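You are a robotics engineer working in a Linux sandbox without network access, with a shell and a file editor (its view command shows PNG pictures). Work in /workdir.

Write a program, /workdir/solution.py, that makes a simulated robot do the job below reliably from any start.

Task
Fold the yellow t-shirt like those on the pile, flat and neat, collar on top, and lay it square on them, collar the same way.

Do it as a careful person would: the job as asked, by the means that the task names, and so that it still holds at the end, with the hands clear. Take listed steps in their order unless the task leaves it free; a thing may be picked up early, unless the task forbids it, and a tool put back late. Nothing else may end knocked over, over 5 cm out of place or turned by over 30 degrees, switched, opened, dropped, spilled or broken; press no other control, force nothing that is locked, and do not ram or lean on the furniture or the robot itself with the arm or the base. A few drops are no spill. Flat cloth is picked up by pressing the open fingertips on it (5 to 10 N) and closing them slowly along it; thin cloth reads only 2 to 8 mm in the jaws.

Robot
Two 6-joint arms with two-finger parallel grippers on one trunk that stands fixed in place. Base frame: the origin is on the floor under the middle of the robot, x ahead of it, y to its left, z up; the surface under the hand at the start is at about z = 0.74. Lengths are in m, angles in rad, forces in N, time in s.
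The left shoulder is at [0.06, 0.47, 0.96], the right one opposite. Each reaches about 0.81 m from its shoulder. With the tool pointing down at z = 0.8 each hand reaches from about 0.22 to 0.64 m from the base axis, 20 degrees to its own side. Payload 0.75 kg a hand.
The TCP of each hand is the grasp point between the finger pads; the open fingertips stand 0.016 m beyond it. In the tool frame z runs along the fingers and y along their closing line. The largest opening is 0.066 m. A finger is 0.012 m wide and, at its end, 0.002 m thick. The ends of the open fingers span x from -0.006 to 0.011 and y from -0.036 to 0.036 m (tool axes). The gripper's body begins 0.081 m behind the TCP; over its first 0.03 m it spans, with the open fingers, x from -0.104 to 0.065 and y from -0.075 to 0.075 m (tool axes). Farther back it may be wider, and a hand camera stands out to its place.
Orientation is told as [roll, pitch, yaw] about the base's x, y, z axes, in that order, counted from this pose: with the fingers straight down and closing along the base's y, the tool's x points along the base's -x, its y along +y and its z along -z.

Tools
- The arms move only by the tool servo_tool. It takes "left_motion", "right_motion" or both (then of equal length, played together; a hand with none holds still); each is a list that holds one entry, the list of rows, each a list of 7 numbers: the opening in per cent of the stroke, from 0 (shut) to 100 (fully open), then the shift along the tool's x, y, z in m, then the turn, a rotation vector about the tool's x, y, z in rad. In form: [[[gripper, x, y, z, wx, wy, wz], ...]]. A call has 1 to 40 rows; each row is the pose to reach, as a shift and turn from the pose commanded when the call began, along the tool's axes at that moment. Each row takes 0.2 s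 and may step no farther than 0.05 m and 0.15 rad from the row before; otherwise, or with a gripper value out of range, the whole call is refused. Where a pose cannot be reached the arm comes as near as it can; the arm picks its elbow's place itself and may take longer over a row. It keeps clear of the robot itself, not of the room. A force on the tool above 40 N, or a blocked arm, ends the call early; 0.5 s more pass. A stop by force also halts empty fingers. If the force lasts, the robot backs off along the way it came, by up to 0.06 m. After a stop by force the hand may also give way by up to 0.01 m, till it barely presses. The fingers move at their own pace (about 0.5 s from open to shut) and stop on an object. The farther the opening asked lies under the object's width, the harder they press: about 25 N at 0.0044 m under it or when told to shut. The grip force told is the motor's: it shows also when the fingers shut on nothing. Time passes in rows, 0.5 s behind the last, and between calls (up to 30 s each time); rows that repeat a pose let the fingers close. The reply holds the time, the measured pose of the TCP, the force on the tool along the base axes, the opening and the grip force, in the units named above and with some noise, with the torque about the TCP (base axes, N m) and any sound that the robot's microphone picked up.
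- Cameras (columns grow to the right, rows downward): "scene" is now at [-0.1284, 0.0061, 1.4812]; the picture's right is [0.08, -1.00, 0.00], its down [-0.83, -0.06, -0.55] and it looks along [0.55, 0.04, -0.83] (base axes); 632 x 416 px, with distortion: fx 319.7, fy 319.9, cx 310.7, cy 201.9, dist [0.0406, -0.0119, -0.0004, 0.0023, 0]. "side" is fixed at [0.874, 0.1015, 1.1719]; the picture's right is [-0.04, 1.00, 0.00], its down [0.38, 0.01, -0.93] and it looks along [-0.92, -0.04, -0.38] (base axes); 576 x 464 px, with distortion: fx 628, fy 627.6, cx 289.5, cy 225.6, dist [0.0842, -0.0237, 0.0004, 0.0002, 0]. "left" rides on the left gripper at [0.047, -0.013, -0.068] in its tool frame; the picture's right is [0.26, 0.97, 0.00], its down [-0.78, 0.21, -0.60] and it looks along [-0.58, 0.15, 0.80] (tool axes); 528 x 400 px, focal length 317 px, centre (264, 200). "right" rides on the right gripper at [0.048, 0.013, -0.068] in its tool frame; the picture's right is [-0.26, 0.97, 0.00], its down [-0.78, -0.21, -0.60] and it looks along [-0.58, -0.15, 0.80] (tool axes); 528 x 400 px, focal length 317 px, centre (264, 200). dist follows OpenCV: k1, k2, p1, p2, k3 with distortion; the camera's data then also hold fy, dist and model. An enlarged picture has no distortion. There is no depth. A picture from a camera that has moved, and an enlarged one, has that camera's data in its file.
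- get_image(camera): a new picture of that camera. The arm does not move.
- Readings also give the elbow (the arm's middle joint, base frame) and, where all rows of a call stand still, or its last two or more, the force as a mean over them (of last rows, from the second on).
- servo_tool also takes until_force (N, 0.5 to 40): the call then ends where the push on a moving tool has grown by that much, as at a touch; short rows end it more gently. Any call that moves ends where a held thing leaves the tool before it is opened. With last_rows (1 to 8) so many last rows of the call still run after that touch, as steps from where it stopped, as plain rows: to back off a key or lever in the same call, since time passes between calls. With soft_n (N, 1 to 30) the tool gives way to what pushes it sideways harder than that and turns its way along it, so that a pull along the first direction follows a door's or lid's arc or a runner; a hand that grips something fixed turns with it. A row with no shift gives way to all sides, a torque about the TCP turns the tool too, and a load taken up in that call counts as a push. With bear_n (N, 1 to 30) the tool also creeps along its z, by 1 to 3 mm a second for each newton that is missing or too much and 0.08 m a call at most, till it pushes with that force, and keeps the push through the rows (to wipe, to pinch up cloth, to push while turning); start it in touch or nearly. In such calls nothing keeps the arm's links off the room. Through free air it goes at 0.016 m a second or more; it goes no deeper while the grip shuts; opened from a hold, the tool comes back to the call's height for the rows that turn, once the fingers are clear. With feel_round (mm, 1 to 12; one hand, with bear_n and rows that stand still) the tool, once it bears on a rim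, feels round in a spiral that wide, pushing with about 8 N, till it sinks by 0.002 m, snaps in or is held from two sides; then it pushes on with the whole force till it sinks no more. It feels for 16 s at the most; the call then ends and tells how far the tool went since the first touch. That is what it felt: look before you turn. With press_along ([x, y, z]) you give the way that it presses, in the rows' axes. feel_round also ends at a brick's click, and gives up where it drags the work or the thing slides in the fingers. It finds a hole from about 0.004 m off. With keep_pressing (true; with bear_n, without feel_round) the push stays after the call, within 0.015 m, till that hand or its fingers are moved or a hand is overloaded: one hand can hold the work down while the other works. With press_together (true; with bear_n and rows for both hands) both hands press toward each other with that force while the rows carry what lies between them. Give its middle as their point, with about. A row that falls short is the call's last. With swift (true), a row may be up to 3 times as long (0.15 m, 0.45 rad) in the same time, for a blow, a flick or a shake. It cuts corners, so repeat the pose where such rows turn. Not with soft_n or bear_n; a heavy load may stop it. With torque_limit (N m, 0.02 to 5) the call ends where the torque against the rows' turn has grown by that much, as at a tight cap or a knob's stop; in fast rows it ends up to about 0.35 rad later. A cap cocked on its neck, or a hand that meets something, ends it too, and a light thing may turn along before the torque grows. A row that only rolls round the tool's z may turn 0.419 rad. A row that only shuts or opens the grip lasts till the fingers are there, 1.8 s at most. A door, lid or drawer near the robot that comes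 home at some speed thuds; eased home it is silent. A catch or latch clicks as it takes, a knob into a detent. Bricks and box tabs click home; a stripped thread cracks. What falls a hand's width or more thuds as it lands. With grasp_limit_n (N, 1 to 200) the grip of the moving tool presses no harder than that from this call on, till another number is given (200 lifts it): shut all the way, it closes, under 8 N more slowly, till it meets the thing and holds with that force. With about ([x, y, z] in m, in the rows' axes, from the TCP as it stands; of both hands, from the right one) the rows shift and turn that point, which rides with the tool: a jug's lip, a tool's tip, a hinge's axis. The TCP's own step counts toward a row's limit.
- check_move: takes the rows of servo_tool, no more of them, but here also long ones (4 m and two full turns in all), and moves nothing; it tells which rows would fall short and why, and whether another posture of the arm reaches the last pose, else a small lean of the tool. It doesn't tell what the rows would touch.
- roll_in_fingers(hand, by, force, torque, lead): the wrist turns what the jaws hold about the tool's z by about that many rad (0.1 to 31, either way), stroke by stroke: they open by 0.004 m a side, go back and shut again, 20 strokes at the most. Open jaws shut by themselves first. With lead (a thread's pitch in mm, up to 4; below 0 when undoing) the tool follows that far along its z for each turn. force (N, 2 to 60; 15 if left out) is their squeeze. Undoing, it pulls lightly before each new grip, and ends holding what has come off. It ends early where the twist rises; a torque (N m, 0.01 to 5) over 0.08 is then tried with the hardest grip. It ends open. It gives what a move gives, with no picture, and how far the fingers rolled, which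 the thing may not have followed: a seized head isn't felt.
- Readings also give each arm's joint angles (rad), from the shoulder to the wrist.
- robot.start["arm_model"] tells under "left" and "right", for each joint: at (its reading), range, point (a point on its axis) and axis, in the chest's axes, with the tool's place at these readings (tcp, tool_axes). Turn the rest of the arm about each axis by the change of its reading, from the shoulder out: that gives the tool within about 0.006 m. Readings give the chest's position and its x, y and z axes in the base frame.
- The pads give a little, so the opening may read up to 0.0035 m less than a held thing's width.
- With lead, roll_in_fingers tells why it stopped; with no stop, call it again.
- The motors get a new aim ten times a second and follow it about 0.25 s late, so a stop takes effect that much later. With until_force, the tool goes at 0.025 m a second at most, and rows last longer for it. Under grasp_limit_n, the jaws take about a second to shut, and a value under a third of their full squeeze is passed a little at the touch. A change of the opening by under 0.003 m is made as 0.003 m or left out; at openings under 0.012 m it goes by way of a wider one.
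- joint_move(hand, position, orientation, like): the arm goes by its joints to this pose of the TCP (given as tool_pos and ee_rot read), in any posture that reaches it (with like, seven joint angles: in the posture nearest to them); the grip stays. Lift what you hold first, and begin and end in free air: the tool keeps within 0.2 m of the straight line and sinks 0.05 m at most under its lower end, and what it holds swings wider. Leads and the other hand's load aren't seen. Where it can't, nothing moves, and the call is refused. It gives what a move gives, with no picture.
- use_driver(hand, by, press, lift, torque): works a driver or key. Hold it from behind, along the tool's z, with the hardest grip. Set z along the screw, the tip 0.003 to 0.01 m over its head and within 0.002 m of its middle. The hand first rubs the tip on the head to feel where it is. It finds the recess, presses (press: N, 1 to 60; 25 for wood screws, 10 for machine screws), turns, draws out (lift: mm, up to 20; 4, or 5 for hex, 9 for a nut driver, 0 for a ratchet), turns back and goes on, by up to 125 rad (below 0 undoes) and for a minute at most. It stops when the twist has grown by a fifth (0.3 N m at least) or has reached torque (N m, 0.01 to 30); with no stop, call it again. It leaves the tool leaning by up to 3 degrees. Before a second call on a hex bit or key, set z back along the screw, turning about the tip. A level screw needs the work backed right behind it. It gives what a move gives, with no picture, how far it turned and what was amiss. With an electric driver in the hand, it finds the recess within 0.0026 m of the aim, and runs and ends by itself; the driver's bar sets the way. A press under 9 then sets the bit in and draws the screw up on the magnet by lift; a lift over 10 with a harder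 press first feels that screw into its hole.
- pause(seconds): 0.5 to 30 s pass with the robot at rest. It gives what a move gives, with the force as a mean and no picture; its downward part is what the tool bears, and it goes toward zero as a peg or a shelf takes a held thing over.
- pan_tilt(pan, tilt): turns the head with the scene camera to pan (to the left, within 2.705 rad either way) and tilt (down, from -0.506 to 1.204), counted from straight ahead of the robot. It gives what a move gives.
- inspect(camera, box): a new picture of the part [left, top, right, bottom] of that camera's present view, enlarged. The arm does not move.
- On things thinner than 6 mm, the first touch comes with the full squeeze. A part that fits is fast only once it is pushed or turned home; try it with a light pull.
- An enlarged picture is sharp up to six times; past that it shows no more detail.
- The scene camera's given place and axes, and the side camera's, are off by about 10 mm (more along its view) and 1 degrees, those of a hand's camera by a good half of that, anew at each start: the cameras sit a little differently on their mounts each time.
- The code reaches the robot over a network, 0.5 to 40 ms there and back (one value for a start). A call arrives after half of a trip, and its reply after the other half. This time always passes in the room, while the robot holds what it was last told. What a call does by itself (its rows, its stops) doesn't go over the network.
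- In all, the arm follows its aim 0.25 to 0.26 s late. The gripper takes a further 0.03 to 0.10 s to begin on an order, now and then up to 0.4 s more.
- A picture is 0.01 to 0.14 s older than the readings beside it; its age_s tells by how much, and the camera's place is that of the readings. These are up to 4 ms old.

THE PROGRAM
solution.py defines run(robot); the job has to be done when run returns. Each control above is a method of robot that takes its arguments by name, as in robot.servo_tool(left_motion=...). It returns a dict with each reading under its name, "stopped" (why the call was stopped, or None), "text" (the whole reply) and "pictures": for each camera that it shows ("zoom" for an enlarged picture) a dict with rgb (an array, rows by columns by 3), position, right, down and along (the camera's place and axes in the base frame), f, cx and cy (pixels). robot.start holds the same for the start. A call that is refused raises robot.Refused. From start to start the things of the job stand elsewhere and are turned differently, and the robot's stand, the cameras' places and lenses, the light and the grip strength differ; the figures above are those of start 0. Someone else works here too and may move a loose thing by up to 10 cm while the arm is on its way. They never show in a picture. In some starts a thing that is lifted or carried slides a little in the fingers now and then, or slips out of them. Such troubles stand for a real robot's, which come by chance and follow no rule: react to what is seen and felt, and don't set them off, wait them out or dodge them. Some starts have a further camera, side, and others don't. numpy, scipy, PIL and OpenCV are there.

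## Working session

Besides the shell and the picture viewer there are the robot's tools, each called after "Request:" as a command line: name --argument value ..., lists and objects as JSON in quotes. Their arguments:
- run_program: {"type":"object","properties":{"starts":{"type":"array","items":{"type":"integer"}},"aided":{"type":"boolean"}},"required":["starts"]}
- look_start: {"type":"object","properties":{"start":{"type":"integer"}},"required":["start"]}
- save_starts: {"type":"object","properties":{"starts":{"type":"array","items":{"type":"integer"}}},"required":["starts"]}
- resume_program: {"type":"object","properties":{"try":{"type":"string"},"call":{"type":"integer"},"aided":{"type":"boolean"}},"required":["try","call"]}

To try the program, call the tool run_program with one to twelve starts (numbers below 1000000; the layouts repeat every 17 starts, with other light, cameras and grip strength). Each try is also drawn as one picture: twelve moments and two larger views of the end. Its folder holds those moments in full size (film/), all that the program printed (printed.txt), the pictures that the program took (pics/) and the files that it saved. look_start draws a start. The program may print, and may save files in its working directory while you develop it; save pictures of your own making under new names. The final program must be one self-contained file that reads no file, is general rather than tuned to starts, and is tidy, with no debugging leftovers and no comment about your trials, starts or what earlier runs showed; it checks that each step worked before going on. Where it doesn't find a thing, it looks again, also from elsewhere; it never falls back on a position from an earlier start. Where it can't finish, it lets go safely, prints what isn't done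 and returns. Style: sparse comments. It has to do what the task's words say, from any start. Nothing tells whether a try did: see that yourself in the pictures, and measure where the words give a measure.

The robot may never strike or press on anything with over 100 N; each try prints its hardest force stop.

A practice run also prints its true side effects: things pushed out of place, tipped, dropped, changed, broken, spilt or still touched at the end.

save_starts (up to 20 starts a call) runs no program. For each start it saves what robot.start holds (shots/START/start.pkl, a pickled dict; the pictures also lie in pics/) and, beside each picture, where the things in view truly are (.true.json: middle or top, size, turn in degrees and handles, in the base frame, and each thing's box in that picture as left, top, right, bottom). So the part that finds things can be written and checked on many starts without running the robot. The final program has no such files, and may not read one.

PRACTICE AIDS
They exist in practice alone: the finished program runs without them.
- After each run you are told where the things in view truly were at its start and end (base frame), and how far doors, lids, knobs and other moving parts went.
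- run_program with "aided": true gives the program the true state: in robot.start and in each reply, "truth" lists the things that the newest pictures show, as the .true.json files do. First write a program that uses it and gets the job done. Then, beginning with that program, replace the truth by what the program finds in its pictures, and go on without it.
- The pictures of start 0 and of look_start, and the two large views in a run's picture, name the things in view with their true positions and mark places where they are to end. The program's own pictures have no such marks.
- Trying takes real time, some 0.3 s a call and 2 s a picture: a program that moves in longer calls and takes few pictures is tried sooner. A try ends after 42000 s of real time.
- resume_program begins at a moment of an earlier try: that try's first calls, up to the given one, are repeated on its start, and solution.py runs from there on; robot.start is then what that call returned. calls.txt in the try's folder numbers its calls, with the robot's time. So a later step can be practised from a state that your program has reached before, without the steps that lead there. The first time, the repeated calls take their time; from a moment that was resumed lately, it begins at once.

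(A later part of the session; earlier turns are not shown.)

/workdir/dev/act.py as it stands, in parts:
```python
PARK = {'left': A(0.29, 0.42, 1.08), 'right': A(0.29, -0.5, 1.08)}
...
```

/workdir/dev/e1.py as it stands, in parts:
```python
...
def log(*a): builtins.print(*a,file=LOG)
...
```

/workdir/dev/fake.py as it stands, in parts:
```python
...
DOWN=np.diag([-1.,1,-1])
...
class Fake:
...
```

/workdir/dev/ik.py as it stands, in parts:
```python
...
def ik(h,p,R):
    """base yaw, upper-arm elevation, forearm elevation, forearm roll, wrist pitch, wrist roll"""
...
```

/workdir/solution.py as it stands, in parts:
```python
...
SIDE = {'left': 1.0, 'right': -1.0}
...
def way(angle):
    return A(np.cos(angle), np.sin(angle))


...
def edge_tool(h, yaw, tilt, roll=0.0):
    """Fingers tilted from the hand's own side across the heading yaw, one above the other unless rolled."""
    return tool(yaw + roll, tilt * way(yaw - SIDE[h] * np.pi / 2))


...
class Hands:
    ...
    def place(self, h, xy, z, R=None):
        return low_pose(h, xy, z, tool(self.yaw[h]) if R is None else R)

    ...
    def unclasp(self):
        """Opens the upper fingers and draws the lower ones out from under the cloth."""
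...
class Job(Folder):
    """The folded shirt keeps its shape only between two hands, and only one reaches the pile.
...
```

View /workdir/runs/026_start104/film.png

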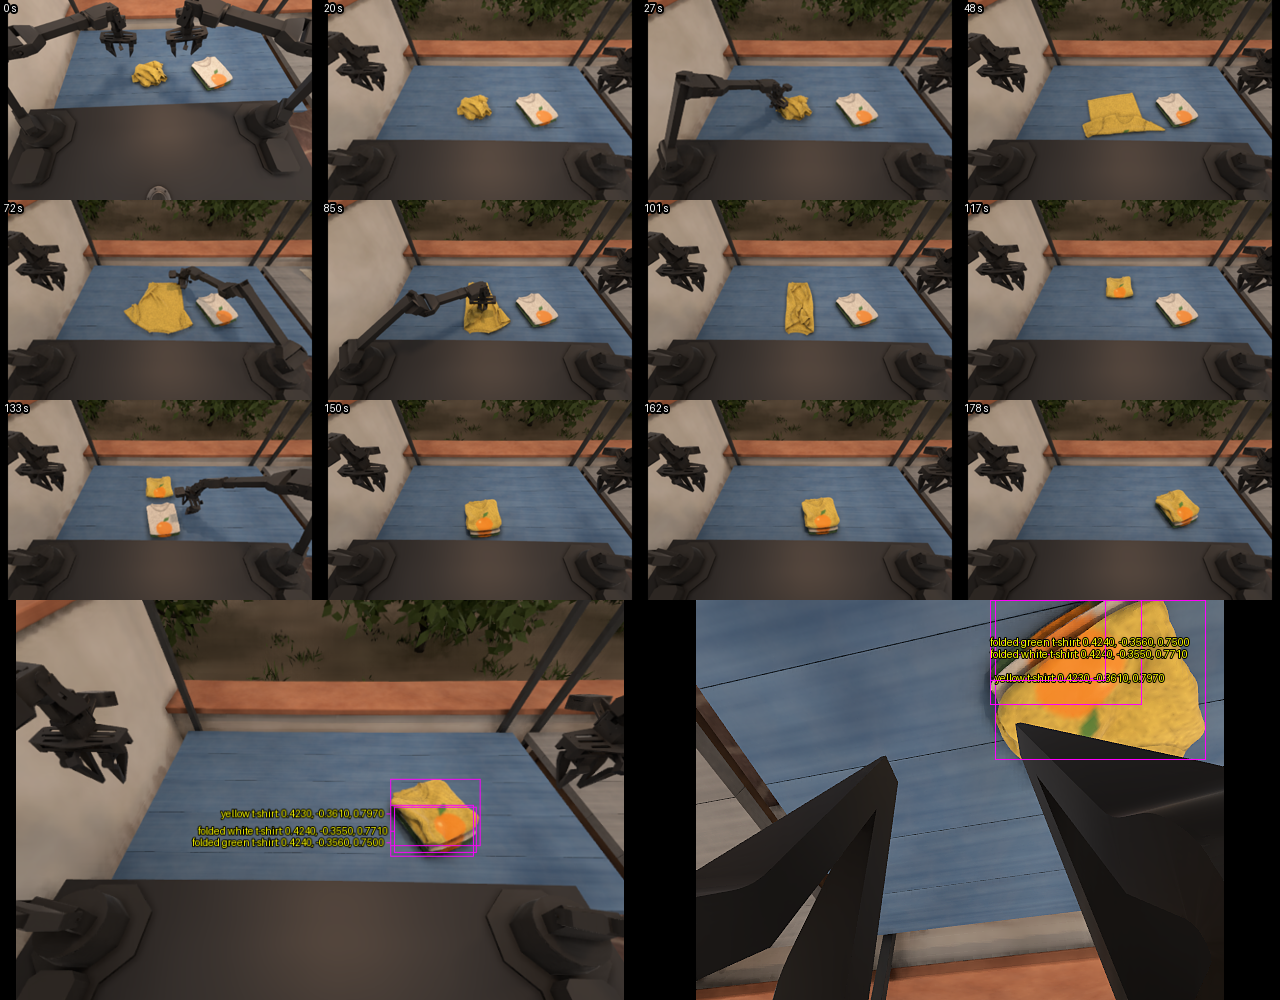

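View /workdir/dev/s.png

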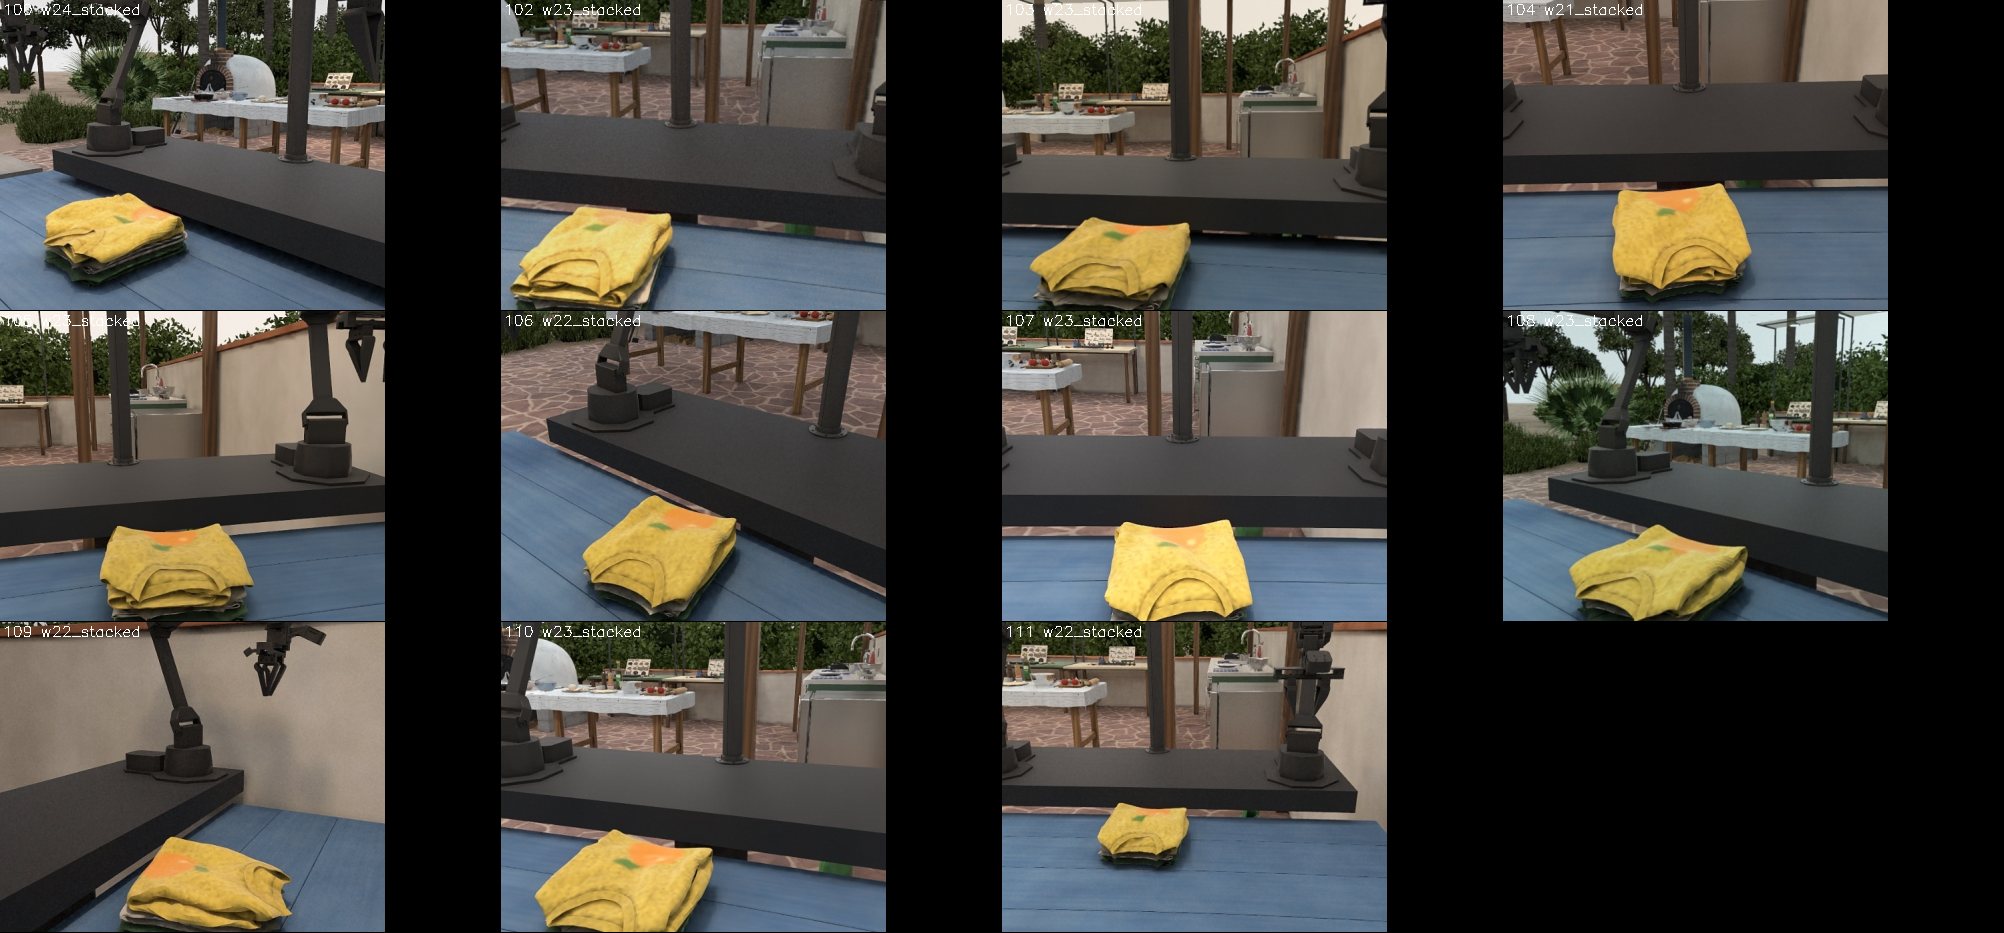

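```bash
cd /workdir/runs; grep -n -m1 -A45 "push right side 180" 026_start101/log.txt | cut -c1-330; grep -n -B3 -A3 "servo" 026_start101/calls.txt | sed -n '175,200p' | cut -c1-200
```

```text
124:   push right side 180.0 aside -0.018 slip 0.02 to (0.324-0.28j) 0.0 cost 0.011 0.016 0.0
125-SHORT 5 1.200000000000017 the arm can: row 1 (row 1: joint 4, 6 at its end (1 is at the shoulder); short by 0.06 m and 0.052 rad)
126-right joints allow a turn about the tool's z of: [0.0, -6.109]
127-chest position: [0.0001, -0.0, 0.9602]
128-chest axes: [[1.0, 0.0, 0.0], [0.0, 1.0, 0.0], [0.0, 0.0, 1.0]]
129-head pan, tilt: [0.002, 0.871]
130-STOP t=142.8 real=3306  
131-     l [0.2862, 0.4223, 1.0858] err [-4  0  6] rerr 0.02 F [3.8, -1.8, 3.8] w 0.0394 0.0
132-     r [0.305, -0.5047, 1.0767] err [0 0 0] rerr 0.00 F [-2.7, -0.1, -1.9] w 0.045 0.0
133-PUSH SETBACK a move was stopped
134-   pile size [0.221 0.183] 1635
135-   pile size [0.222 0.184] 1585
136-pile at [ 0.458 -0.294] -12 goal [0.341 0.061] -8 {'left': 0.0, 'right': 0.0}
137-   push right side 180.0 aside -0.018 slip 0.02 to (0.324-0.28j) 0.0 cost 0.011 0.016 0.0
138-SHORT 3 0.700000000000017 he arm can: row 1 (row 1: joint 4, 6 at its end (1 is at the shoulder); short by 0.011 m and 0.017 rad)
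139-right joints allow a turn about the tool's z of: [0.0, -6.109]
140-chest position: [0.0001, -0.0, 0.9602]
141-chest axes: [[1.0, 0.0, 0.0], [0.0, 1.0, 0.0], [0.0, 0.0, 1.0]]
142-head pan, tilt: [0.002, 0.871]
143-STOP t=147.8 real=3320  
144-     l [0.2858, 0.4226, 1.0854] err [-4  0  6] rerr 0.02 F [2.9, -1.6, 1.2] w 0.0394 0.1
145-     r [0.2977, -0.5002, 1.0043] err [0 0 0] rerr 0.00 F [0.6, -0.6, 2.9] w 0.066 0.0
146-PUSH SETBACK a move was stopped
147-   pile size [0.221 0.183] 1644
148-   pile size [0.222 0.184] 1587
149-pile at [ 0.458 -0.294] -12 goal [0.341 0.061] -8 {'left': 0.0, 'right': 0.0}
150-   push right side 180.0 aside -0.018 slip 0.02 to (0.324-0.28j) 0.0 cost 0.011 0.016 -0.16
151-SHORT 5 1.0 he arm can: row 1 (row 1: joint 4, 6 at its end (1 is at the shoulder); short by 0.075 m and 0.052 rad)
152-right joints allow a turn about the tool's z of: [0.0, -6.109]
153-chest position: [0.0001, -0.0, 0.9602]
154-chest axes: [[1.0, 0.0, 0.0], [0.0, 1.0, 0.0], [0.0, 0.0, 1.0]]
155-head pan, tilt: [0.002, 0.871]
156-STOP t=150.2 real=3327  
157-     l [0.2858, 0.4226, 1.0853] err [-4  0  6] rerr 0.02 F [3.0, -0.8, 1.8] w 0.0394 0.1
158-     r [0.293, -0.5043, 1.0733] err [0 0 0] rerr 0.00 F [-3.6, -0.1, -1.1] w 0.045 0.1
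159-PUSH SETBACK a move was stopped
160-   pile size [0.221 0.183] 1630
161-   pile size [0.222 0.184] 1586
162-pile at [ 0.458 -0.294] -11 goal [0.341 0.061] -8 {'left': 0.0, 'right': 0.0}
163-   push right side 180.0 aside -0.018 slip 0.02 to (0.323-0.282j) 1.0 cost 0.011 0.015 -0.16
164-SHORT 5 1.0 he arm can: row 1 (row 1: joint 4, 6 at its end (1 is at the shoulder); short by 0.075 m and 0.052 rad)
165-right joints allow a turn about the tool's z of: [0.0, -6.109]
166-chest position: [0.0001, -0.0, 0.9602]
167-chest axes: [[1.0, 0.0, 0.0], [0.0, 1.0, 0.0], [0.0, 0.0, 1.0]]
168-head pan, tilt: [0.002, 0.871]
169-STOP t=152.8 real=3336  
175:175 164.4 s servo_tool
176-176 164.4 s get_image
177:177 165.6 s servo_tool
178:178 166.3 s servo_tool
179:179 167.8 s servo_tool
180-180 167.8 s get_image
181-181 167.8 s inspect
182:182 168.7 s servo_tool
183:183 170.3 s servo_tool
184-184 170.3 s get_image
185-185 170.4 s inspect
186:186 171.8 s servo_tool
187-187 171.8 s get_image
188:188 172.9 s servo_tool
189:189 173.7 s servo_tool
190:190 174.6 s servo_tool
191-191 174.6 s get_image
192-192 174.7 s inspect
193:193 176.1 s servo_tool
194-194 176.1 s get_image
195:195 177.2 s servo_tool
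196:196 178.0 s servo_tool
197:197 178.9 s servo_tool
198-198 178.9 s get_image
199-199 179.0 s inspect
200:200 180.3 s servo_tool
```

```bash
cd /workdir/runs; sed -n 60,124p 026_start101/log.txt | cut -c1-230; grep -c "" 026_start101/calls.txt; sed -n '130,160p' 026_start101/calls.txt | tr '\n' ';'; grep -l "at its end" 0*/log.txt | tr '\n' ' '
```

```text
     truth [[0.666, 0.155, 0.745], [0.632, -0.147, 0.762], [0.304, -0.182, 0.748], [0.35, 0.262, 0.742]] neck [0.246, 0.064, 0.742] open 0.95 top 0.776 [([0.459, -0.297], -103.0), ([0.46, -0.297], -101.0)]
v05_spread area 0.1460
flat score 0.85 yoke 0.99 [0.249 0.071] 172
   set down left off [ 2. -1.] z 0.7633994617731342
   set down right off [-4.  1.] z 0.7750764041675391
     truth [[0.647, 0.043, 0.748], [0.656, -0.024, 0.77], [0.345, -0.177, 0.748], [0.393, 0.254, 0.741]] neck [0.256, 0.06, 0.742] open 0.75 top 0.77 [([0.46, -0.297], -101.0), ([0.459, -0.297], -103.0)]
v06_fold_sides area 0.1141
refit [0.263 0.062] 172.7
   profile left [159, 198, 215, 184, 130, 116, 105, 101]
   profile right [159, 205, 228, 198, 125, 111, 94, 82]
down t=99.0 real=2341  
     l [0.4117, 0.2435, 0.7582] err [ 6 -3  8] rerr 0.01 F [1.1, -0.9, 5.5] w 0.0295 0.1
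down t=99.7 real=2363  
     l [0.4121, 0.2434, 0.7574] err [ 6 -3 11] rerr 0.02 F [-1.4, -0.2, 11.4] w 0.0295 0.0
shut t=101.6 real=2423  
     l [0.4052, 0.2451, 0.7716] err [-1 -1 -6] rerr 0.01 F [5.6, -3.8, -4.6] w 0.0031 30.9
     truth [[0.645, 0.043, 0.748], [0.656, -0.024, 0.77], [0.345, -0.177, 0.748], [0.344, 0.056, 0.774]] neck [0.256, 0.06, 0.742] open 0.65 top 0.786 [([0.459, -0.297], -103.0), ([0.46, -0.297], -101.0)]
v07_fold_flap area 0.0726
   flap from -0.118 0.199 at [-0.104 -0.006] edge 0.102
   set down left off [2. 1.] z 0.7700367867869902
     truth [[0.644, 0.041, 0.749], [0.656, -0.024, 0.77], [0.345, -0.177, 0.748], [0.344, 0.008, 0.751]] neck [0.255, 0.059, 0.742] open 0.6 top 0.78 [([0.46, -0.297], -101.0), ([0.459, -0.297], -103.0)]
v08_fold_sides area 0.0916
   profile left [82, 85, 82, 80, 80, 80, 83, 85]
   profile right [161, 205, 228, 198, 125, 111, 94, 82]
down t=111.9 real=2621  
     r [0.365, -0.1606, 0.7583] err [3 7 8] rerr 0.02 F [-0.8, -0.8, 12.6] w 0.0301 0.6
shut t=113.8 real=2694  
     r [0.3622, -0.1659, 0.7733] err [ 0  2 -5] rerr 0.01 F [4.6, 4.2, -4.1] w 0.0031 8.0
     truth [[0.644, 0.041, 0.749], [0.656, -0.024, 0.769], [0.359, 0.048, 0.781], [0.345, 0.014, 0.756]] neck [0.256, 0.057, 0.742] open 0.48 top 0.793 [([0.459, -0.297], -103.0), ([0.46, -0.297], -101.0)]
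v09_fold_flap area 0.0326
   flap from -0.125 0.214 at [-0.11  -0.011] edge 0.092
   set down right off [ 2. -0.] z 0.7728692652019623
     truth [[0.644, 0.041, 0.749], [0.656, -0.022, 0.77], [0.366, 0.069, 0.767], [0.35, 0.03, 0.76]] neck [0.256, 0.058, 0.742] open 0.46 top 0.78 [([0.46, -0.297], -101.0), ([0.459, -0.297], -103.0)]
v10_fold_sides area 0.0698
   profile left [84, 87, 83, 83, 82, 81, 85, 86]
   profile right [77, 78, 80, 82, 83, 83, 82, 79]
down t=124.7 real=2900  
     l [0.3054, 0.1342, 0.7631] err [ 5 -2  4] rerr 0.01 F [0.9, -2.0, 2.6] w 0.04 0.1
     r [0.2815, -0.0102, 0.7657] err [0 5 8] rerr 0.02 F [0.4, 1.2, 2.7] w 0.0409 0.1
down t=125.9 real=2934  
     l [0.3059, 0.1345, 0.7621] err [ 5 -1  9] rerr 0.02 F [-2.7, 7.4, 21.3] w 0.04 0.1
     r [0.2811, -0.0101, 0.7612] err [ 0  5 10] rerr 0.01 F [-3.1, -5.0, 12.1] w 0.0409 0.1
nipped t=128.8 real=3032  
     l [0.2986, 0.1214, 0.7744] err [ 0  3 -8] rerr 0.02 F [1.2, -0.8, -5.2] w 0.004 19.1
     r [0.2862, 0.001, 0.767] err [  1  -2 -11] rerr 0.01 F [2.1, 4.9, -4.9] w 0.004 5.7
     truth [[0.643, 0.041, 0.749], [0.655, -0.023, 0.77], [0.444, 0.047, 0.755], [0.441, 0.024, 0.773]] neck [0.439, 0.032, 0.83] open 0.33 top 0.854 [([0.459, -0.297], -103.0), ([0.46, -0.297], -101.0)]
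v13_fold_half area 0.0490
hem end -0.415 goal [0.683 0.012] from [0.298 0.061] span 0.15
landed t=133.9 real=3238  
     l [0.6767, 0.0926, 0.7945] err [-3 -2 -2] rerr 0.02 F [-10.0, 4.6, 4.2] w 0.004 18.4
     r [0.6521, -0.0584, 0.7919] err [-1  5  7] rerr 0.02 F [2.3, 0.1, 1.7] w 0.004 4.8
PARK STOP t=139.8 real=3292  
     l [0.4244, 0.2413, 1.0227] err [ 136 -180  -55] rerr 1.16 F [2.0, -0.6, -4.1] w 0.0394 0.1
     r [0.5392, -0.3567, 1.0027] err [248 141 -80] rerr 1.28 F [1.2, -0.5, -3.9] w 0.0387 0.0
     truth [[0.665, 0.038, 0.747], [0.677, -0.037, 0.76], [0.597, 0.017, 0.75], [0.627, -0.004, 0.768]] neck [0.712, -0.001, 0.742] open 0.27 top 0.784 [([0.46, -0.297], -101.0), ([0.459, -0.297], -103.0)]
v15_bundle area 0.0388
   bundle [0.607 0.023] -8 [0.228 0.19 ] fill 0.892 out [np.float64(0.004), np.float64(0.003)] leaf 137 [ 0.011 -0.022]
     truth [[0.665, 0.038, 0.747], [0.677, -0.037, 0.76], [0.597, 0.017, 0.75], [0.627, -0.004, 0.768]] neck [0.712, -0.001, 0.742] open 0.27 top 0.784 [([0.46, -0.297], -101.0), ([0.459, -0.297], -103.0)]
v16_folded
   bundle [0.607 0.023] -8 [0.228 0.19 ] fill 0.892 out [np.float64(0.004), np.float64(0.003)] leaf 137 [ 0.011 -0.022]
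   bundle [0.607 0.023] -8 [0.228 0.19 ] fill 0.892 out [np.float64(0.004), np.float64(0.003)] leaf 137 [ 0.011 -0.022]
   pile size [0.221 0.184] 1628
   pile size [0.222 0.184] 1588
pile at [ 0.458 -0.294] -12 goal [0.341 0.061] -8 {'left': 0.0, 'right': 0.0}
   push right side 180.0 aside -0.018 slip 0.02 to (0.324-0.28j) 0.0 cost 0.011 0.016 0.0
229
130 133.9 s inspect;131 136.1 s servo_tool;132 138.4 s servo_tool;133 139.8 s servo_tool;134 141.6 s servo_tool;135 141.6 s get_image;136 141.7 s inspect;137 141.8 s check_move;138 141.8 s inspect;139 141.8 s get_image;140 141.8 s get_image;141 141.9 s inspect;142 142.8 s servo_tool;143 144.4 s servo_tool;144 144.4 s get_image;145 144.5 s inspect;146 145.9 s servo_tool;147 145.9 s get_image;148 147.1 s servo_tool;149 147.8 s servo_tool;150 149.2 s servo_tool;151 149.2 s get_image;152 149.3 s inspect;153 150.2 s servo_tool;154 151.8 s servo_tool;155 151.8 s get_image;156 151.9 s inspect;157 152.8 s servo_tool;158 153.9 s servo_tool;159 153.9 s get_image;160 154.0 s inspect;026_start101/log.txt 
```

```bash
cd /workdir/dev; cat ik.py; sed -n 1,20p fake.py; sed -n 37,70p fake.py | cut -c1-200; grep -c "PARK STOP" ../runs/02[3-6]*/log.txt | grep -v ":0"; grep -h "calibration" ../runs/026*/log.txt | cut -c1-250
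```

```text
import numpy as np
def ik(h,p,R):
    """base yaw, upper-arm elevation, forearm elevation, forearm roll, wrist pitch, wrist roll"""
    w=p-0.2*R[:,2]-np.array([0.06,0.47*(1 if h=='left' else -1),0.96])
    az=np.arctan2(w[1],w[0]); r=np.hypot(w[0],w[1]); d=min(np.linalg.norm(w),0.6057); el=np.arctan2(w[2],r)
    a=np.arccos((0.3058**2+d*d-0.09)/(2*0.3058*d)); b=np.arccos((0.09+d*d-0.3058**2)/(0.6*d))
    up,fo=el+a,el-b
    e=np.array([np.cos(az),np.sin(az),0]); s=np.array([-np.sin(az),np.cos(az),0]); Z=np.array([0,0,1.])
    f=e*np.cos(fo)+Z*np.sin(fo); n=np.cross(s,f)
    z=R[:,2]; pitch=np.arccos(np.clip(z@f,-1,1)); roll=np.arctan2(z@s,z@n)
    ax=np.cross(f,z); ax/=np.linalg.norm(ax)+1e-12
    spin=np.arctan2(np.cross(ax,R[:,1])@z,ax@R[:,1])
    return np.array([az,up,fo,roll,pitch,spin])
"""Dry run of a program against a robot that only checks the rows' limits."""
import sys,pickle,json,numpy as np,importlib.util
from scipy.spatial.transform import Rotation as Rot
sys.path.insert(0,'/workdir/dev')
from ik import ik
DOWN=np.diag([-1.,1,-1])
from scipy.spatial import cKDTree
def blk(x,y,z): return np.stack(np.meshgrid(*[np.linspace(a,b,max(2,int((b-a)/0.012)+1)) for a,b in(x,y,z)]),-1).reshape(-1,3)
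PTS=np.vstack([blk((-0.104,0.065),(-0.03,0.03),(-0.13,-0.081)),blk((-0.04,0.02),(-0.075,0.075),(-0.11,-0.081)),blk((0.025,0.075),(-0.03,0.03),(-0.1,-0.055)),blk((-0.03,0.03),(-0.03,0.03),(-0.22,-0.13)),blk((-0.008,0.011),(-0.02,0.02),(-0.08,0.016))])
def gap(a,b):
    if np.linalg.norm(a[0]-b[0])>0.36: return 1
    return cKDTree(a[0]+PTS@a[1].T).query(b[0]+PTS@b[1].T)[0].min()
class Fake:
    class Refused(Exception): pass
    def __init__(s,k):
        s.start=pickle.load(open(f'/workdir/shots/{k}/start.pkl','rb'))
        s.start['truth']=json.load(open(f'/workdir/shots/{k}/pics/000_scene.true.json'))['things']
        s.j={}; s.r=dict(s.start); s.r['text']=''
    def servo_tool(s,**kw):
        track={}; r=s.r=dict(s.r); m=3 if kw.get('swift') else 1
                r[h+'_tool_pos']=(r[h+'_tool_pos']+R@rows[-1,1:4]).round(4).tolist()
                r[h+'_ee_rot']=Rot.from_matrix(R@Q[-1].as_matrix()@DOWN).as_euler('xyz').tolist()
                r[h+'_width']=max(0.005,rows[-1,0]*0.00066); n=len(rows)
        for i in range(n):
            g=gap(*[track[h][i] if h in track else (np.array(r[h+'_tool_pos']),Rot.from_euler('xyz',r[h+'_ee_rot']).as_matrix()@DOWN) for h in('left','right')])
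            if g<0.035: print('HANDS CLOSE',round(g,3),[track[h][i][0].round(3) for h in track])
        for h in('left','right'): r[h+'_force']=[0,0,10]
        r['t']+=0.2*n+0.5
        return r
    def inspect(s,**kw):
        r=dict(s.r); r['pictures']={'zoom':s.start['pictures']['scene']}; return r
    def __getattr__(s,n): return lambda **kw:s.r
if __name__=='__main__':
    import os; os.makedirs('/tmp/fake',exist_ok=True); os.chdir('/tmp/fake')
    sp=importlib.util.spec_from_file_location('sol','/workdir/solution.py'); m=importlib.util.module_from_spec(sp); sp.loader.exec_module(m)
    for k in sys.argv[1:]:
        f=Fake(int(k)); f.mod=m; m.run(f)
../runs/024_start71/log.txt:1
../runs/026_start101/log.txt:1
calibration 13 [0. 1. 1. 1. 1. 1. 1. 1. 1. 1. 1. 0. 1.] [18. -2. -8.  7.  0. -7.] [-0.4  0.  -0.4  0.7  0.8  1.   0.4 -0.9 -2.3  1.1]
calibration 14 [ 1.  2.  1.  1.  0. 22.  1.  1.  0.  2.  1.  1.  1.  1.] [-0. -0.  0.  8.  9.  2.] [ 0.4  0.  -0.1 -1.1 -0.1 -1.2 -0.   0.2  4.  -0.1]
calibration 14 [0. 2. 1. 1. 1. 3. 0. 0. 0. 1. 0. 1. 1. 2.] [ -4.   2.  -6. -19.   8.  -3.] [ 0.3 -0.1 -0.1 -1.4  0.9  0.6  0.4 -1.2 -2.1  3.5]
calibration 14 [0. 1. 1. 1. 1. 2. 0. 1. 1. 1. 1. 1. 1. 0.] [-3.  1.  6.  1. -9.  9.] [ 1.2  0.2 -0.4 -3.3  1.  -1.7 -0.1  0.3  4.9 -0.3]
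calibration 13 [0. 0. 0. 1. 1. 1. 0. 1. 0. 1. 1. 1. 0.] [25.  0. -7.  2. -4. 11.] [-0.7  0.3 -0.8  1.3  1.4  1.7  0.1 -0.2 -4.7  0.1]
calibration 13 [0. 1. 1. 1. 2. 1. 1. 0. 2. 0. 1. 0. 1.] [ -2.   1.  11. -13.   0.   0.] [-0.5  0.2 -0.4  1.3  0.4 -2.5 -0.   0.4  7.2 -1.3]
calibration 14 [1. 1. 0. 1. 1. 2. 0. 1. 0. 1. 0. 1. 1. 1.] [-1. 11. -2.  0. 12. -8.] [-0.6  0.   0.1  1.3 -0.2 -0.4 -0.  -0.5  1.1  1.8]
calibration 14 [0. 2. 0. 2. 1. 1. 0. 0. 0. 1. 0. 1. 1. 2.] [-10.  20.  -1.  -8.  12. -14.] [ 0.9 -0.   0.1 -3.  -0.  -2.5  0.1 -0.5  6.8  1.5]
calibration 14 [1. 1. 0. 0. 1. 1. 1. 1. 1. 0. 0. 1. 0. 1.] [ 12.  -8.  15. -13. -18. -12.] [-1.8  0.  -0.2  5.  -0.   0.9  0.1 -0.4 -1.7  0.7]
calibration 14 [1. 1. 0. 0. 1. 0. 1. 1. 1. 1. 1. 1. 1. 1.] [-1. -7. 15. -4. 15.  2.] [ 0.6  0.  -0.6 -1.8  1.5  0.1 -0.1  0.1  0.3  0.2]
calibration 14 [2. 0. 1. 0. 1. 1. 1. 0. 1. 0. 2. 0. 1. 1.] [ -3.  -3.   5.  34.   5. -12.] [ 0.3  0.3 -1.1 -0.5  2.7  0.6  0.1 -0.1 -1.1  0.1]
calibration 14 [0. 0. 1. 1. 0. 2. 1. 0. 0. 0. 0. 0. 0. 0.] [ 18. -10.  -3.   7. -11.  10.] [-0.1  0.1 -0.2  0.   0.1  0.1  0.2 -0.2  0.2 -0.2]
```

```bash
cd /workdir/dev; grep -A2 "PARK STOP" ../runs/024_start71/log.txt | cut -c1-200; grep -B6 "PARK STOP" ../runs/024_start71/log.txt | cut -c1-150; cat > jp2.py <<'EOF'
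"""Joint path of the park after the half fold."""
from fake import *
import os
os.makedirs('/tmp/fake',exist_ok=True); os.chdir('/tmp/fake')
sp=importlib.util.spec_from_file_location('sol','/workdir/solution.py'); m=importlib.util.module_from_spec(sp); sp.loader.exec_module(m)
A=m.A
for yawd in (-8,0,8):
    f=Fake(9); f.mod=m; j=m.Job(f); yaw=np.radians(yawd); a=j.arms
    goal=A(0.683,0.012); half=0.075*m.way(yaw+np.pi/2)
    for h in m.HANDS:
        p,R=j.place(h,goal+m.SIDE[h]*half,m.TABLE+0.026,m.edge_tool(h,yaw+0.15*m.SIDE[h],1.0,2.75*m.SIDE[h]))
        a.sent[h]=p,R; f.r[h+'_tool_pos']=p.tolist(); f.r[h+'_ee_rot']=Rot.from_matrix(R@DOWN).as_euler('xyz').tolist(); a.r=f.r; f.j[h]=ik(h,p,R)
    play=a.play
    def spy(paths,**kw):
        for k in range(len(paths['left'])): print('   ',*[(paths[h][k][0].round(2),ik(h,*paths[h][k][:2])[3:].round(2)) for h in m.HANDS])
        return play(paths,**kw)
    a.play=spy; print(yawd); j.unclasp()
EOF
python3 jp2.py | sed 's/array//g'
```

```text
PARK STOP t=221.5 real=5420  
     l [0.2919, 0.4206, 1.0794] err [ 2  1 -1] rerr 0.01 F [0.7, -0.5, 0.4] w 0.04 0.1
     r [0.3, -0.4991, 1.1111] err [10  1 31] rerr 0.03 F [-3.4, 0.5, -3.5] w 0.0396 0.2
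     r [0.3075, -0.3875, 0.7742] err [ 8  8 39] rerr 0.02 F [2.9, -1.2, 2.7] w 0.0659 0.1
down t=216.4 real=5296  
     r [0.3075, -0.3861, 0.7696] err [ 8 10 39] rerr 0.02 F [1.5, -0.8, 2.3] w 0.0659 0.1
   level 0.7615 risen 0.7971
   seg 1 [ 0.344 -0.373] z 34.0 lag [ 1.  7. 20.] F [-4.0, -1.4, 1.2] 
   seg 2 [ 0.373 -0.363] z 29.9 lag [ 2.  5. 20.] F [-5.2, -2.3, 1.9] 
PARK STOP t=221.5 real=5420  
-8
    (([0.68, 0.09, 0.8 ]), ([-1.47,  0.53, -2.31])) (([ 0.66, -0.07,  0.79]), ([1.37, 0.53, 2.56]))
    (([0.68, 0.09, 0.81]), ([-1.47,  0.52, -2.31])) (([ 0.66, -0.07,  0.8 ]), ([1.36, 0.53, 2.57]))
    (([0.68, 0.09, 0.81]), ([-1.47,  0.52, -2.32])) (([ 0.66, -0.06,  0.8 ]), ([1.35, 0.52, 2.59]))
    (([0.67, 0.1 , 0.81]), ([-1.57,  0.53, -2.19])) (([ 0.65, -0.08,  0.81]), ([1.45, 0.53, 2.46]))
    (([0.66, 0.12, 0.82]), ([-1.65,  0.55, -2.08])) (([ 0.64, -0.09,  0.81]), ([1.54, 0.54, 2.35]))
    (([0.65, 0.13, 0.82]), ([-1.72,  0.57, -2.  ])) (([ 0.64, -0.11,  0.81]), ([1.61, 0.55, 2.25]))
    (([0.65, 0.13, 0.86]), ([-1.61,  0.56, -2.12])) (([ 0.64, -0.11,  0.85]), ([1.5 , 0.55, 2.38]))
    (([0.65, 0.13, 0.87]), ([-1.58,  0.56, -2.16])) (([ 0.64, -0.11,  0.87]), ([1.44, 0.56, 2.44]))
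    (([0.61, 0.17, 0.9 ]), ([-1.41,  0.82, -1.92])) (([ 0.59, -0.16,  0.9 ]), ([1.87, 0.36, 2.34]))
    (([0.56, 0.2 , 0.92]), ([-1.19,  1.05, -1.73])) (([ 0.55, -0.21,  0.92]), ([2.26, 0.16, 2.3 ]))
    (([0.52, 0.24, 0.95]), ([-0.97,  1.25, -1.53])) (([ 0.51, -0.25,  0.95]), ([-0.81,  0.1 , -0.56]))
    (([0.47, 0.27, 0.98]), ([-0.77,  1.42, -1.31])) (([ 0.46, -0.3 ,  0.98]), ([-0.52,  0.41, -0.52]))
    (([0.43, 0.31, 1.  ]), ([-0.56,  1.54, -1.06])) (([ 0.42, -0.35,  1.  ]), ([-0.35,  0.74, -0.4 ]))
    (([0.38, 0.35, 1.03]), ([-0.36,  1.6 , -0.79])) (([ 0.38, -0.4 ,  1.03]), ([-0.22,  1.06, -0.28]))
    (([0.34, 0.38, 1.05]), ([-0.17,  1.63, -0.51])) (([ 0.33, -0.45,  1.05]), ([-0.1 ,  1.36, -0.19]))
    (([0.29, 0.42, 1.08]), ([-0.  ,  1.64, -0.21])) (([ 0.29, -0.5 ,  1.08]), ([ 0.  ,  1.64, -0.13]))
JOINT right [ 0.549 -0.206  0.922] [ 0.45  1.03 -0.69  2.26  0.16  2.3 ] 0.4
JOINT right [ 0.506 -0.255  0.949] [ 0.48  1.25 -0.62 -0.81  0.1  -0.56] 3.07
0
    (([0.67, 0.1 , 0.79]), ([-1.4 ,  0.58, -2.43])) (([ 0.67, -0.07,  0.8 ]), ([1.52, 0.47, 2.35]))
    (([0.67, 0.09, 0.8 ]), ([-1.39,  0.57, -2.44])) (([ 0.67, -0.07,  0.8 ]), ([1.51, 0.47, 2.36]))
    (([0.67, 0.09, 0.8 ]), ([-1.39,  0.57, -2.45])) (([ 0.67, -0.06,  0.81]), ([1.5 , 0.46, 2.38]))
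    (([0.66, 0.1 , 0.81]), ([-1.48,  0.57, -2.33])) (([ 0.66, -0.08,  0.81]), ([1.63, 0.48, 2.23]))
    (([0.65, 0.12, 0.81]), ([-1.55,  0.59, -2.24])) (([ 0.65, -0.09,  0.81]), ([1.72, 0.49, 2.11]))
    (([0.64, 0.13, 0.81]), ([-1.61,  0.6 , -2.16])) (([ 0.64, -0.11,  0.82]), ([1.8 , 0.52, 2.02]))
    (([0.64, 0.13, 0.85]), ([-1.51,  0.6 , -2.27])) (([ 0.64, -0.11,  0.86]), ([1.68, 0.51, 2.15]))
    (([0.64, 0.13, 0.87]), ([-1.46,  0.61, -2.33])) (([ 0.64, -0.11,  0.87]), ([1.63, 0.5 , 2.2 ]))
    (([0.6 , 0.17, 0.9 ]), ([-1.32,  0.87, -2.06])) (([ 0.6 , -0.15,  0.9 ]), ([1.45, 0.79, 1.95]))
    (([0.56, 0.2 , 0.92]), ([-1.13,  1.1 , -1.84])) (([ 0.55, -0.2 ,  0.92]), ([1.22, 1.05, 1.75]))
    (([0.51, 0.24, 0.95]), ([-0.93,  1.3 , -1.62])) (([ 0.51, -0.25,  0.95]), ([0.98, 1.27, 1.53]))
    (([0.47, 0.28, 0.98]), ([-0.74,  1.46, -1.37])) (([ 0.47, -0.3 ,  0.98]), ([0.76, 1.46, 1.29]))
    (([0.42, 0.31, 1.  ]), ([-0.54,  1.57, -1.1 ])) (([ 0.42, -0.35,  1.  ]), ([0.54, 1.59, 1.  ]))
    (([0.38, 0.35, 1.03]), ([-0.34,  1.62, -0.82])) (([ 0.38, -0.4 ,  1.03]), ([0.33, 1.66, 0.67]))
    (([0.33, 0.38, 1.05]), ([-0.16,  1.64, -0.53])) (([ 0.33, -0.45,  1.05]), ([0.14, 1.67, 0.3 ]))
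    (([0.29, 0.42, 1.08]), ([-0.  ,  1.64, -0.21])) (([ 0.29, -0.5 ,  1.08]), ([ 0.  ,  1.64, -0.13]))
8
    (([0.66, 0.1 , 0.79]), ([-1.28,  0.64, -2.61])) (([ 0.68, -0.07,  0.81]), ([1.62, 0.43, 2.2 ]))
    (([0.66, 0.09, 0.8 ]), ([-1.27,  0.64, -2.62])) (([ 0.68, -0.06,  0.81]), ([1.62, 0.42, 2.21]))
    (([0.66, 0.09, 0.8 ]), ([-1.26,  0.63, -2.64])) (([ 0.67, -0.06,  0.82]), ([1.61, 0.42, 2.22]))
    (([0.65, 0.1 , 0.8 ]), ([-1.34,  0.64, -2.53])) (([ 0.66, -0.07,  0.82]), ([1.75, 0.44, 2.05]))
    (([0.65, 0.12, 0.81]), ([-1.4 ,  0.64, -2.44])) (([ 0.65, -0.09,  0.82]), ([1.86, 0.46, 1.93]))
    (([0.64, 0.13, 0.81]), ([-1.45,  0.65, -2.37])) (([ 0.65, -0.1 ,  0.82]), ([1.94, 0.49, 1.83]))
    (([0.64, 0.13, 0.85]), ([-1.36,  0.66, -2.47])) (([ 0.65, -0.1 ,  0.86]), ([1.81, 0.47, 1.97]))
    (([0.64, 0.13, 0.87]), ([-1.32,  0.67, -2.54])) (([ 0.65, -0.1 ,  0.87]), ([1.8 , 0.47, 1.99]))
    (([0.6 , 0.17, 0.9 ]), ([-1.22,  0.93, -2.22])) (([ 0.6 , -0.15,  0.9 ]), ([1.56, 0.75, 1.8 ]))
    (([0.55, 0.21, 0.92]), ([-1.06,  1.16, -1.96])) (([ 0.56, -0.2 ,  0.92]), ([1.28, 1.  , 1.64]))
    (([0.51, 0.24, 0.95]), ([-0.88,  1.36, -1.71])) (([ 0.51, -0.25,  0.95]), ([1.03, 1.23, 1.45]))
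    (([0.46, 0.28, 0.98]), ([-0.7 ,  1.5 , -1.44])) (([ 0.47, -0.3 ,  0.98]), ([0.79, 1.42, 1.22]))
    (([0.42, 0.31, 1.  ]), ([-0.51,  1.6 , -1.15])) (([ 0.42, -0.35,  1.  ]), ([0.57, 1.56, 0.95]))
    (([0.38, 0.35, 1.03]), ([-0.32,  1.64, -0.85])) (([ 0.38, -0.4 ,  1.03]), ([0.35, 1.64, 0.64]))
    (([0.33, 0.38, 1.05]), ([-0.14,  1.65, -0.54])) (([ 0.33, -0.45,  1.05]), ([0.15, 1.67, 0.29]))
    (([0.29, 0.42, 1.08]), ([ 0.  ,  1.64, -0.21])) (([ 0.29, -0.5 ,  1.08]), ([ 0.  ,  1.64, -0.13]))
```

```bash
cd /workdir/runs; for k in 103 110; do grep -B9 -A6 "^JAM" 026_start$k/log.txt | cut -c1-170; done; python3 - <<'EOF'
import glob,re
for d in sorted(glob.glob('/workdir/runs/026_*')):
    L=open(d+'/log.txt').read().split('\n'); out=[]
    for i,l in enumerate(L):
        if l.startswith('down'):
            for q in L[i+1:i+3]:
                m=re.match(r'\s+([lr]) \[(\S+), (\S+), (\S+)\].*F \[\S+, \S+, (\S+)\] w (\S+)',q)
                if m and float(m[5])>21: out.append('%s(%.2f,%.2f) w%.2f %dN'%(m[1],float(m[2]),float(m[3]),float(m[6]),float(m[5])))
    print(d[-3:],out,[round((float(l.split()[1])-0.745)*1000) for l in L if l.startswith('   level')])
EOF
```

```text
   seg 5 [ 0.422 -0.412] z 1.2 lag [-1.  3. -6.] F [6.1, 0.2, -4.0] 
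   seg 6 [ 0.406 -0.387] z 0.9 lag [-2.  3. -5.] F [6.2, -0.4, -3.7] 
   seg 7 [ 0.393 -0.361] z 0.1 lag [-1.  2. -5.] F [5.5, -0.2, -3.6] 
   seg 8 [ 0.381 -0.335] z 1.5 lag [-1.  2. -4.] F [5.7, 1.0, -3.8] 
   seg 9 [ 0.37  -0.308] z 0.2 lag [ 0.  2. -4.] F [5.0, 0.3, -3.9] 
   seg 10 [ 0.359 -0.281] z -0.0 lag [-1.  2. -4.] F [5.6, 1.5, -4.3] 
   seg 11 [ 0.35  -0.254] z 0.5 lag [-1.  1. -3.] F [4.9, 1.5, -3.8] 
   seg 12 [ 0.338 -0.227] z -0.0 lag [-5. -0. -3.] F [0.5, 0.4, -2.0] 
   seg 13 [ 0.336 -0.198] z 5.6 lag [-1. -1.  2.] F [-3.6, -3.5, 1.6] 
JAM 14 [ 0.34  -0.182] z 6.7 lag [0. 0. 0.] F [0.5, 0.8, -1.1] stopped in row 1 (right hand): the force on the tool passed its limit at 40 N (the readings are from after 
down t=161.8 real=3363  
     r [0.3343, -0.2015, 0.7568] err [1 0 7] rerr 0.01 F [-4.6, -7.0, 17.9] w 0.0659 0.2
   seg 14 [ 0.331 -0.173] z -2.7 lag [-0. -4. -1.] F [-2.5, -2.5, 0.5] 
   seg 15 [ 0.328 -0.145] z 2.2 lag [ 1. -5.  2.] F [-2.9, -4.0, 2.3] 
   seg 16 [ 0.328 -0.117] z 1.5 lag [ 3. -6.  3.] F [-3.8, -5.4, 6.2] 
   seg 17 [ 0.328 -0.087] z 1.7 lag [ 6. -6.  5.] F [-3.4, -6.2, 6.2] 
   seg 4 [ 0.381 -0.42 ] z 0.8 lag [-2.  4. -6.] F [5.3, -1.0, -3.7] 
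   seg 5 [ 0.373 -0.393] z 1.4 lag [-1.  3. -4.] F [5.0, -0.7, -4.5] 
   seg 6 [ 0.364 -0.365] z 0.5 lag [-1.  3. -4.] F [5.4, -0.1, -4.2] 
   seg 7 [ 0.357 -0.336] z 0.9 lag [-1.  3. -3.] F [4.5, 0.3, -3.6] 
   seg 8 [ 0.35  -0.308] z -0.4 lag [-1.  2. -4.] F [6.2, 0.8, -3.7] 
   seg 9 [ 0.34  -0.281] z -0.3 lag [-5.  1. -4.] F [0.8, 0.9, -2.4] 
   seg 10 [ 0.336 -0.251] z 3.5 lag [-4.  1. -0.] F [-2.1, -1.8, 0.3] 
   seg 11 [ 0.34  -0.226] z 5.7 lag [ 3. -3.  5.] F [-5.5, -8.0, 10.8] 
   seg 12 [ 0.345 -0.202] z 6.0 lag [11. -9. 11.] F [-4.5, -15.2, 24.6] 
JAM 13 [ 0.348 -0.183] z 5.2 lag [0. 0. 0.] F [2.5, 1.2, -1.5] stopped in row 1 (right hand): the force on the tool passed its limit at 40 N (the readings are from after 
down t=166.4 real=3288  
     r [0.3511, -0.2052, 0.7609] err [1 1 9] rerr 0.01 F [-5.2, -7.4, 20.9] w 0.066 0.9
   seg 13 [ 0.33  -0.167] z -3.9 lag [-1. -3.  2.] F [-4.8, -3.7, 1.1] 
   seg 14 [ 0.329 -0.139] z 0.5 lag [-1. -5.  3.] F [-3.4, -3.4, 2.2] 
   seg 15 [ 0.329 -0.109] z -0.4 lag [ 0. -5.  2.] F [-4.4, -4.3, 2.4] 
   pile size [0.222 0.184] 1672
100 ['r(0.34,-0.07) w0.07 22N'] [2, 4, 6, 1, 5]
101 ['l(0.31,0.13) w0.04 21N'] []
102 ['r(0.65,-0.42) w0.07 21N', 'r(0.33,-0.53) w0.07 23N', 'r(0.53,-0.08) w0.05 27N', 'l(0.31,0.13) w0.07 28N', 'r(0.38,-0.05) w0.06 26N', 'r(0.32,-0.39) w0.06 34N'] [2, 4, 7, 3, 4]
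103 [] [0, 3, 4, 1]
104 ['r(0.32,-0.09) w0.04 22N'] [4, 7, 3]
105 ['l(0.31,0.12) w0.04 21N', 'l(0.32,0.18) w0.07 22N', 'r(0.38,-0.05) w0.07 21N'] [-5, 2, 6, -2]
106 ['r(0.44,-0.53) w0.07 24N'] [4, 5, 3]
107 ['r(0.39,-0.63) w0.07 25N'] [1, 3, 5, -3]
108 ['l(0.31,0.10) w0.04 23N', 'r(0.30,-0.48) w0.07 38N'] [2, 4, 6, 3]
109 ['r(0.30,-0.59) w0.07 22N', 'r(0.52,-0.09) w0.05 24N'] [2, 4, 5, 2]
110 ['l(0.30,0.08) w0.04 23N', 'r(0.43,-0.54) w0.07 22N', 'l(0.32,0.12) w0.07 24N'] [1, 4, 6, 4]
111 ['l(0.34,0.18) w0.07 22N'] [4, 6, 4]
```

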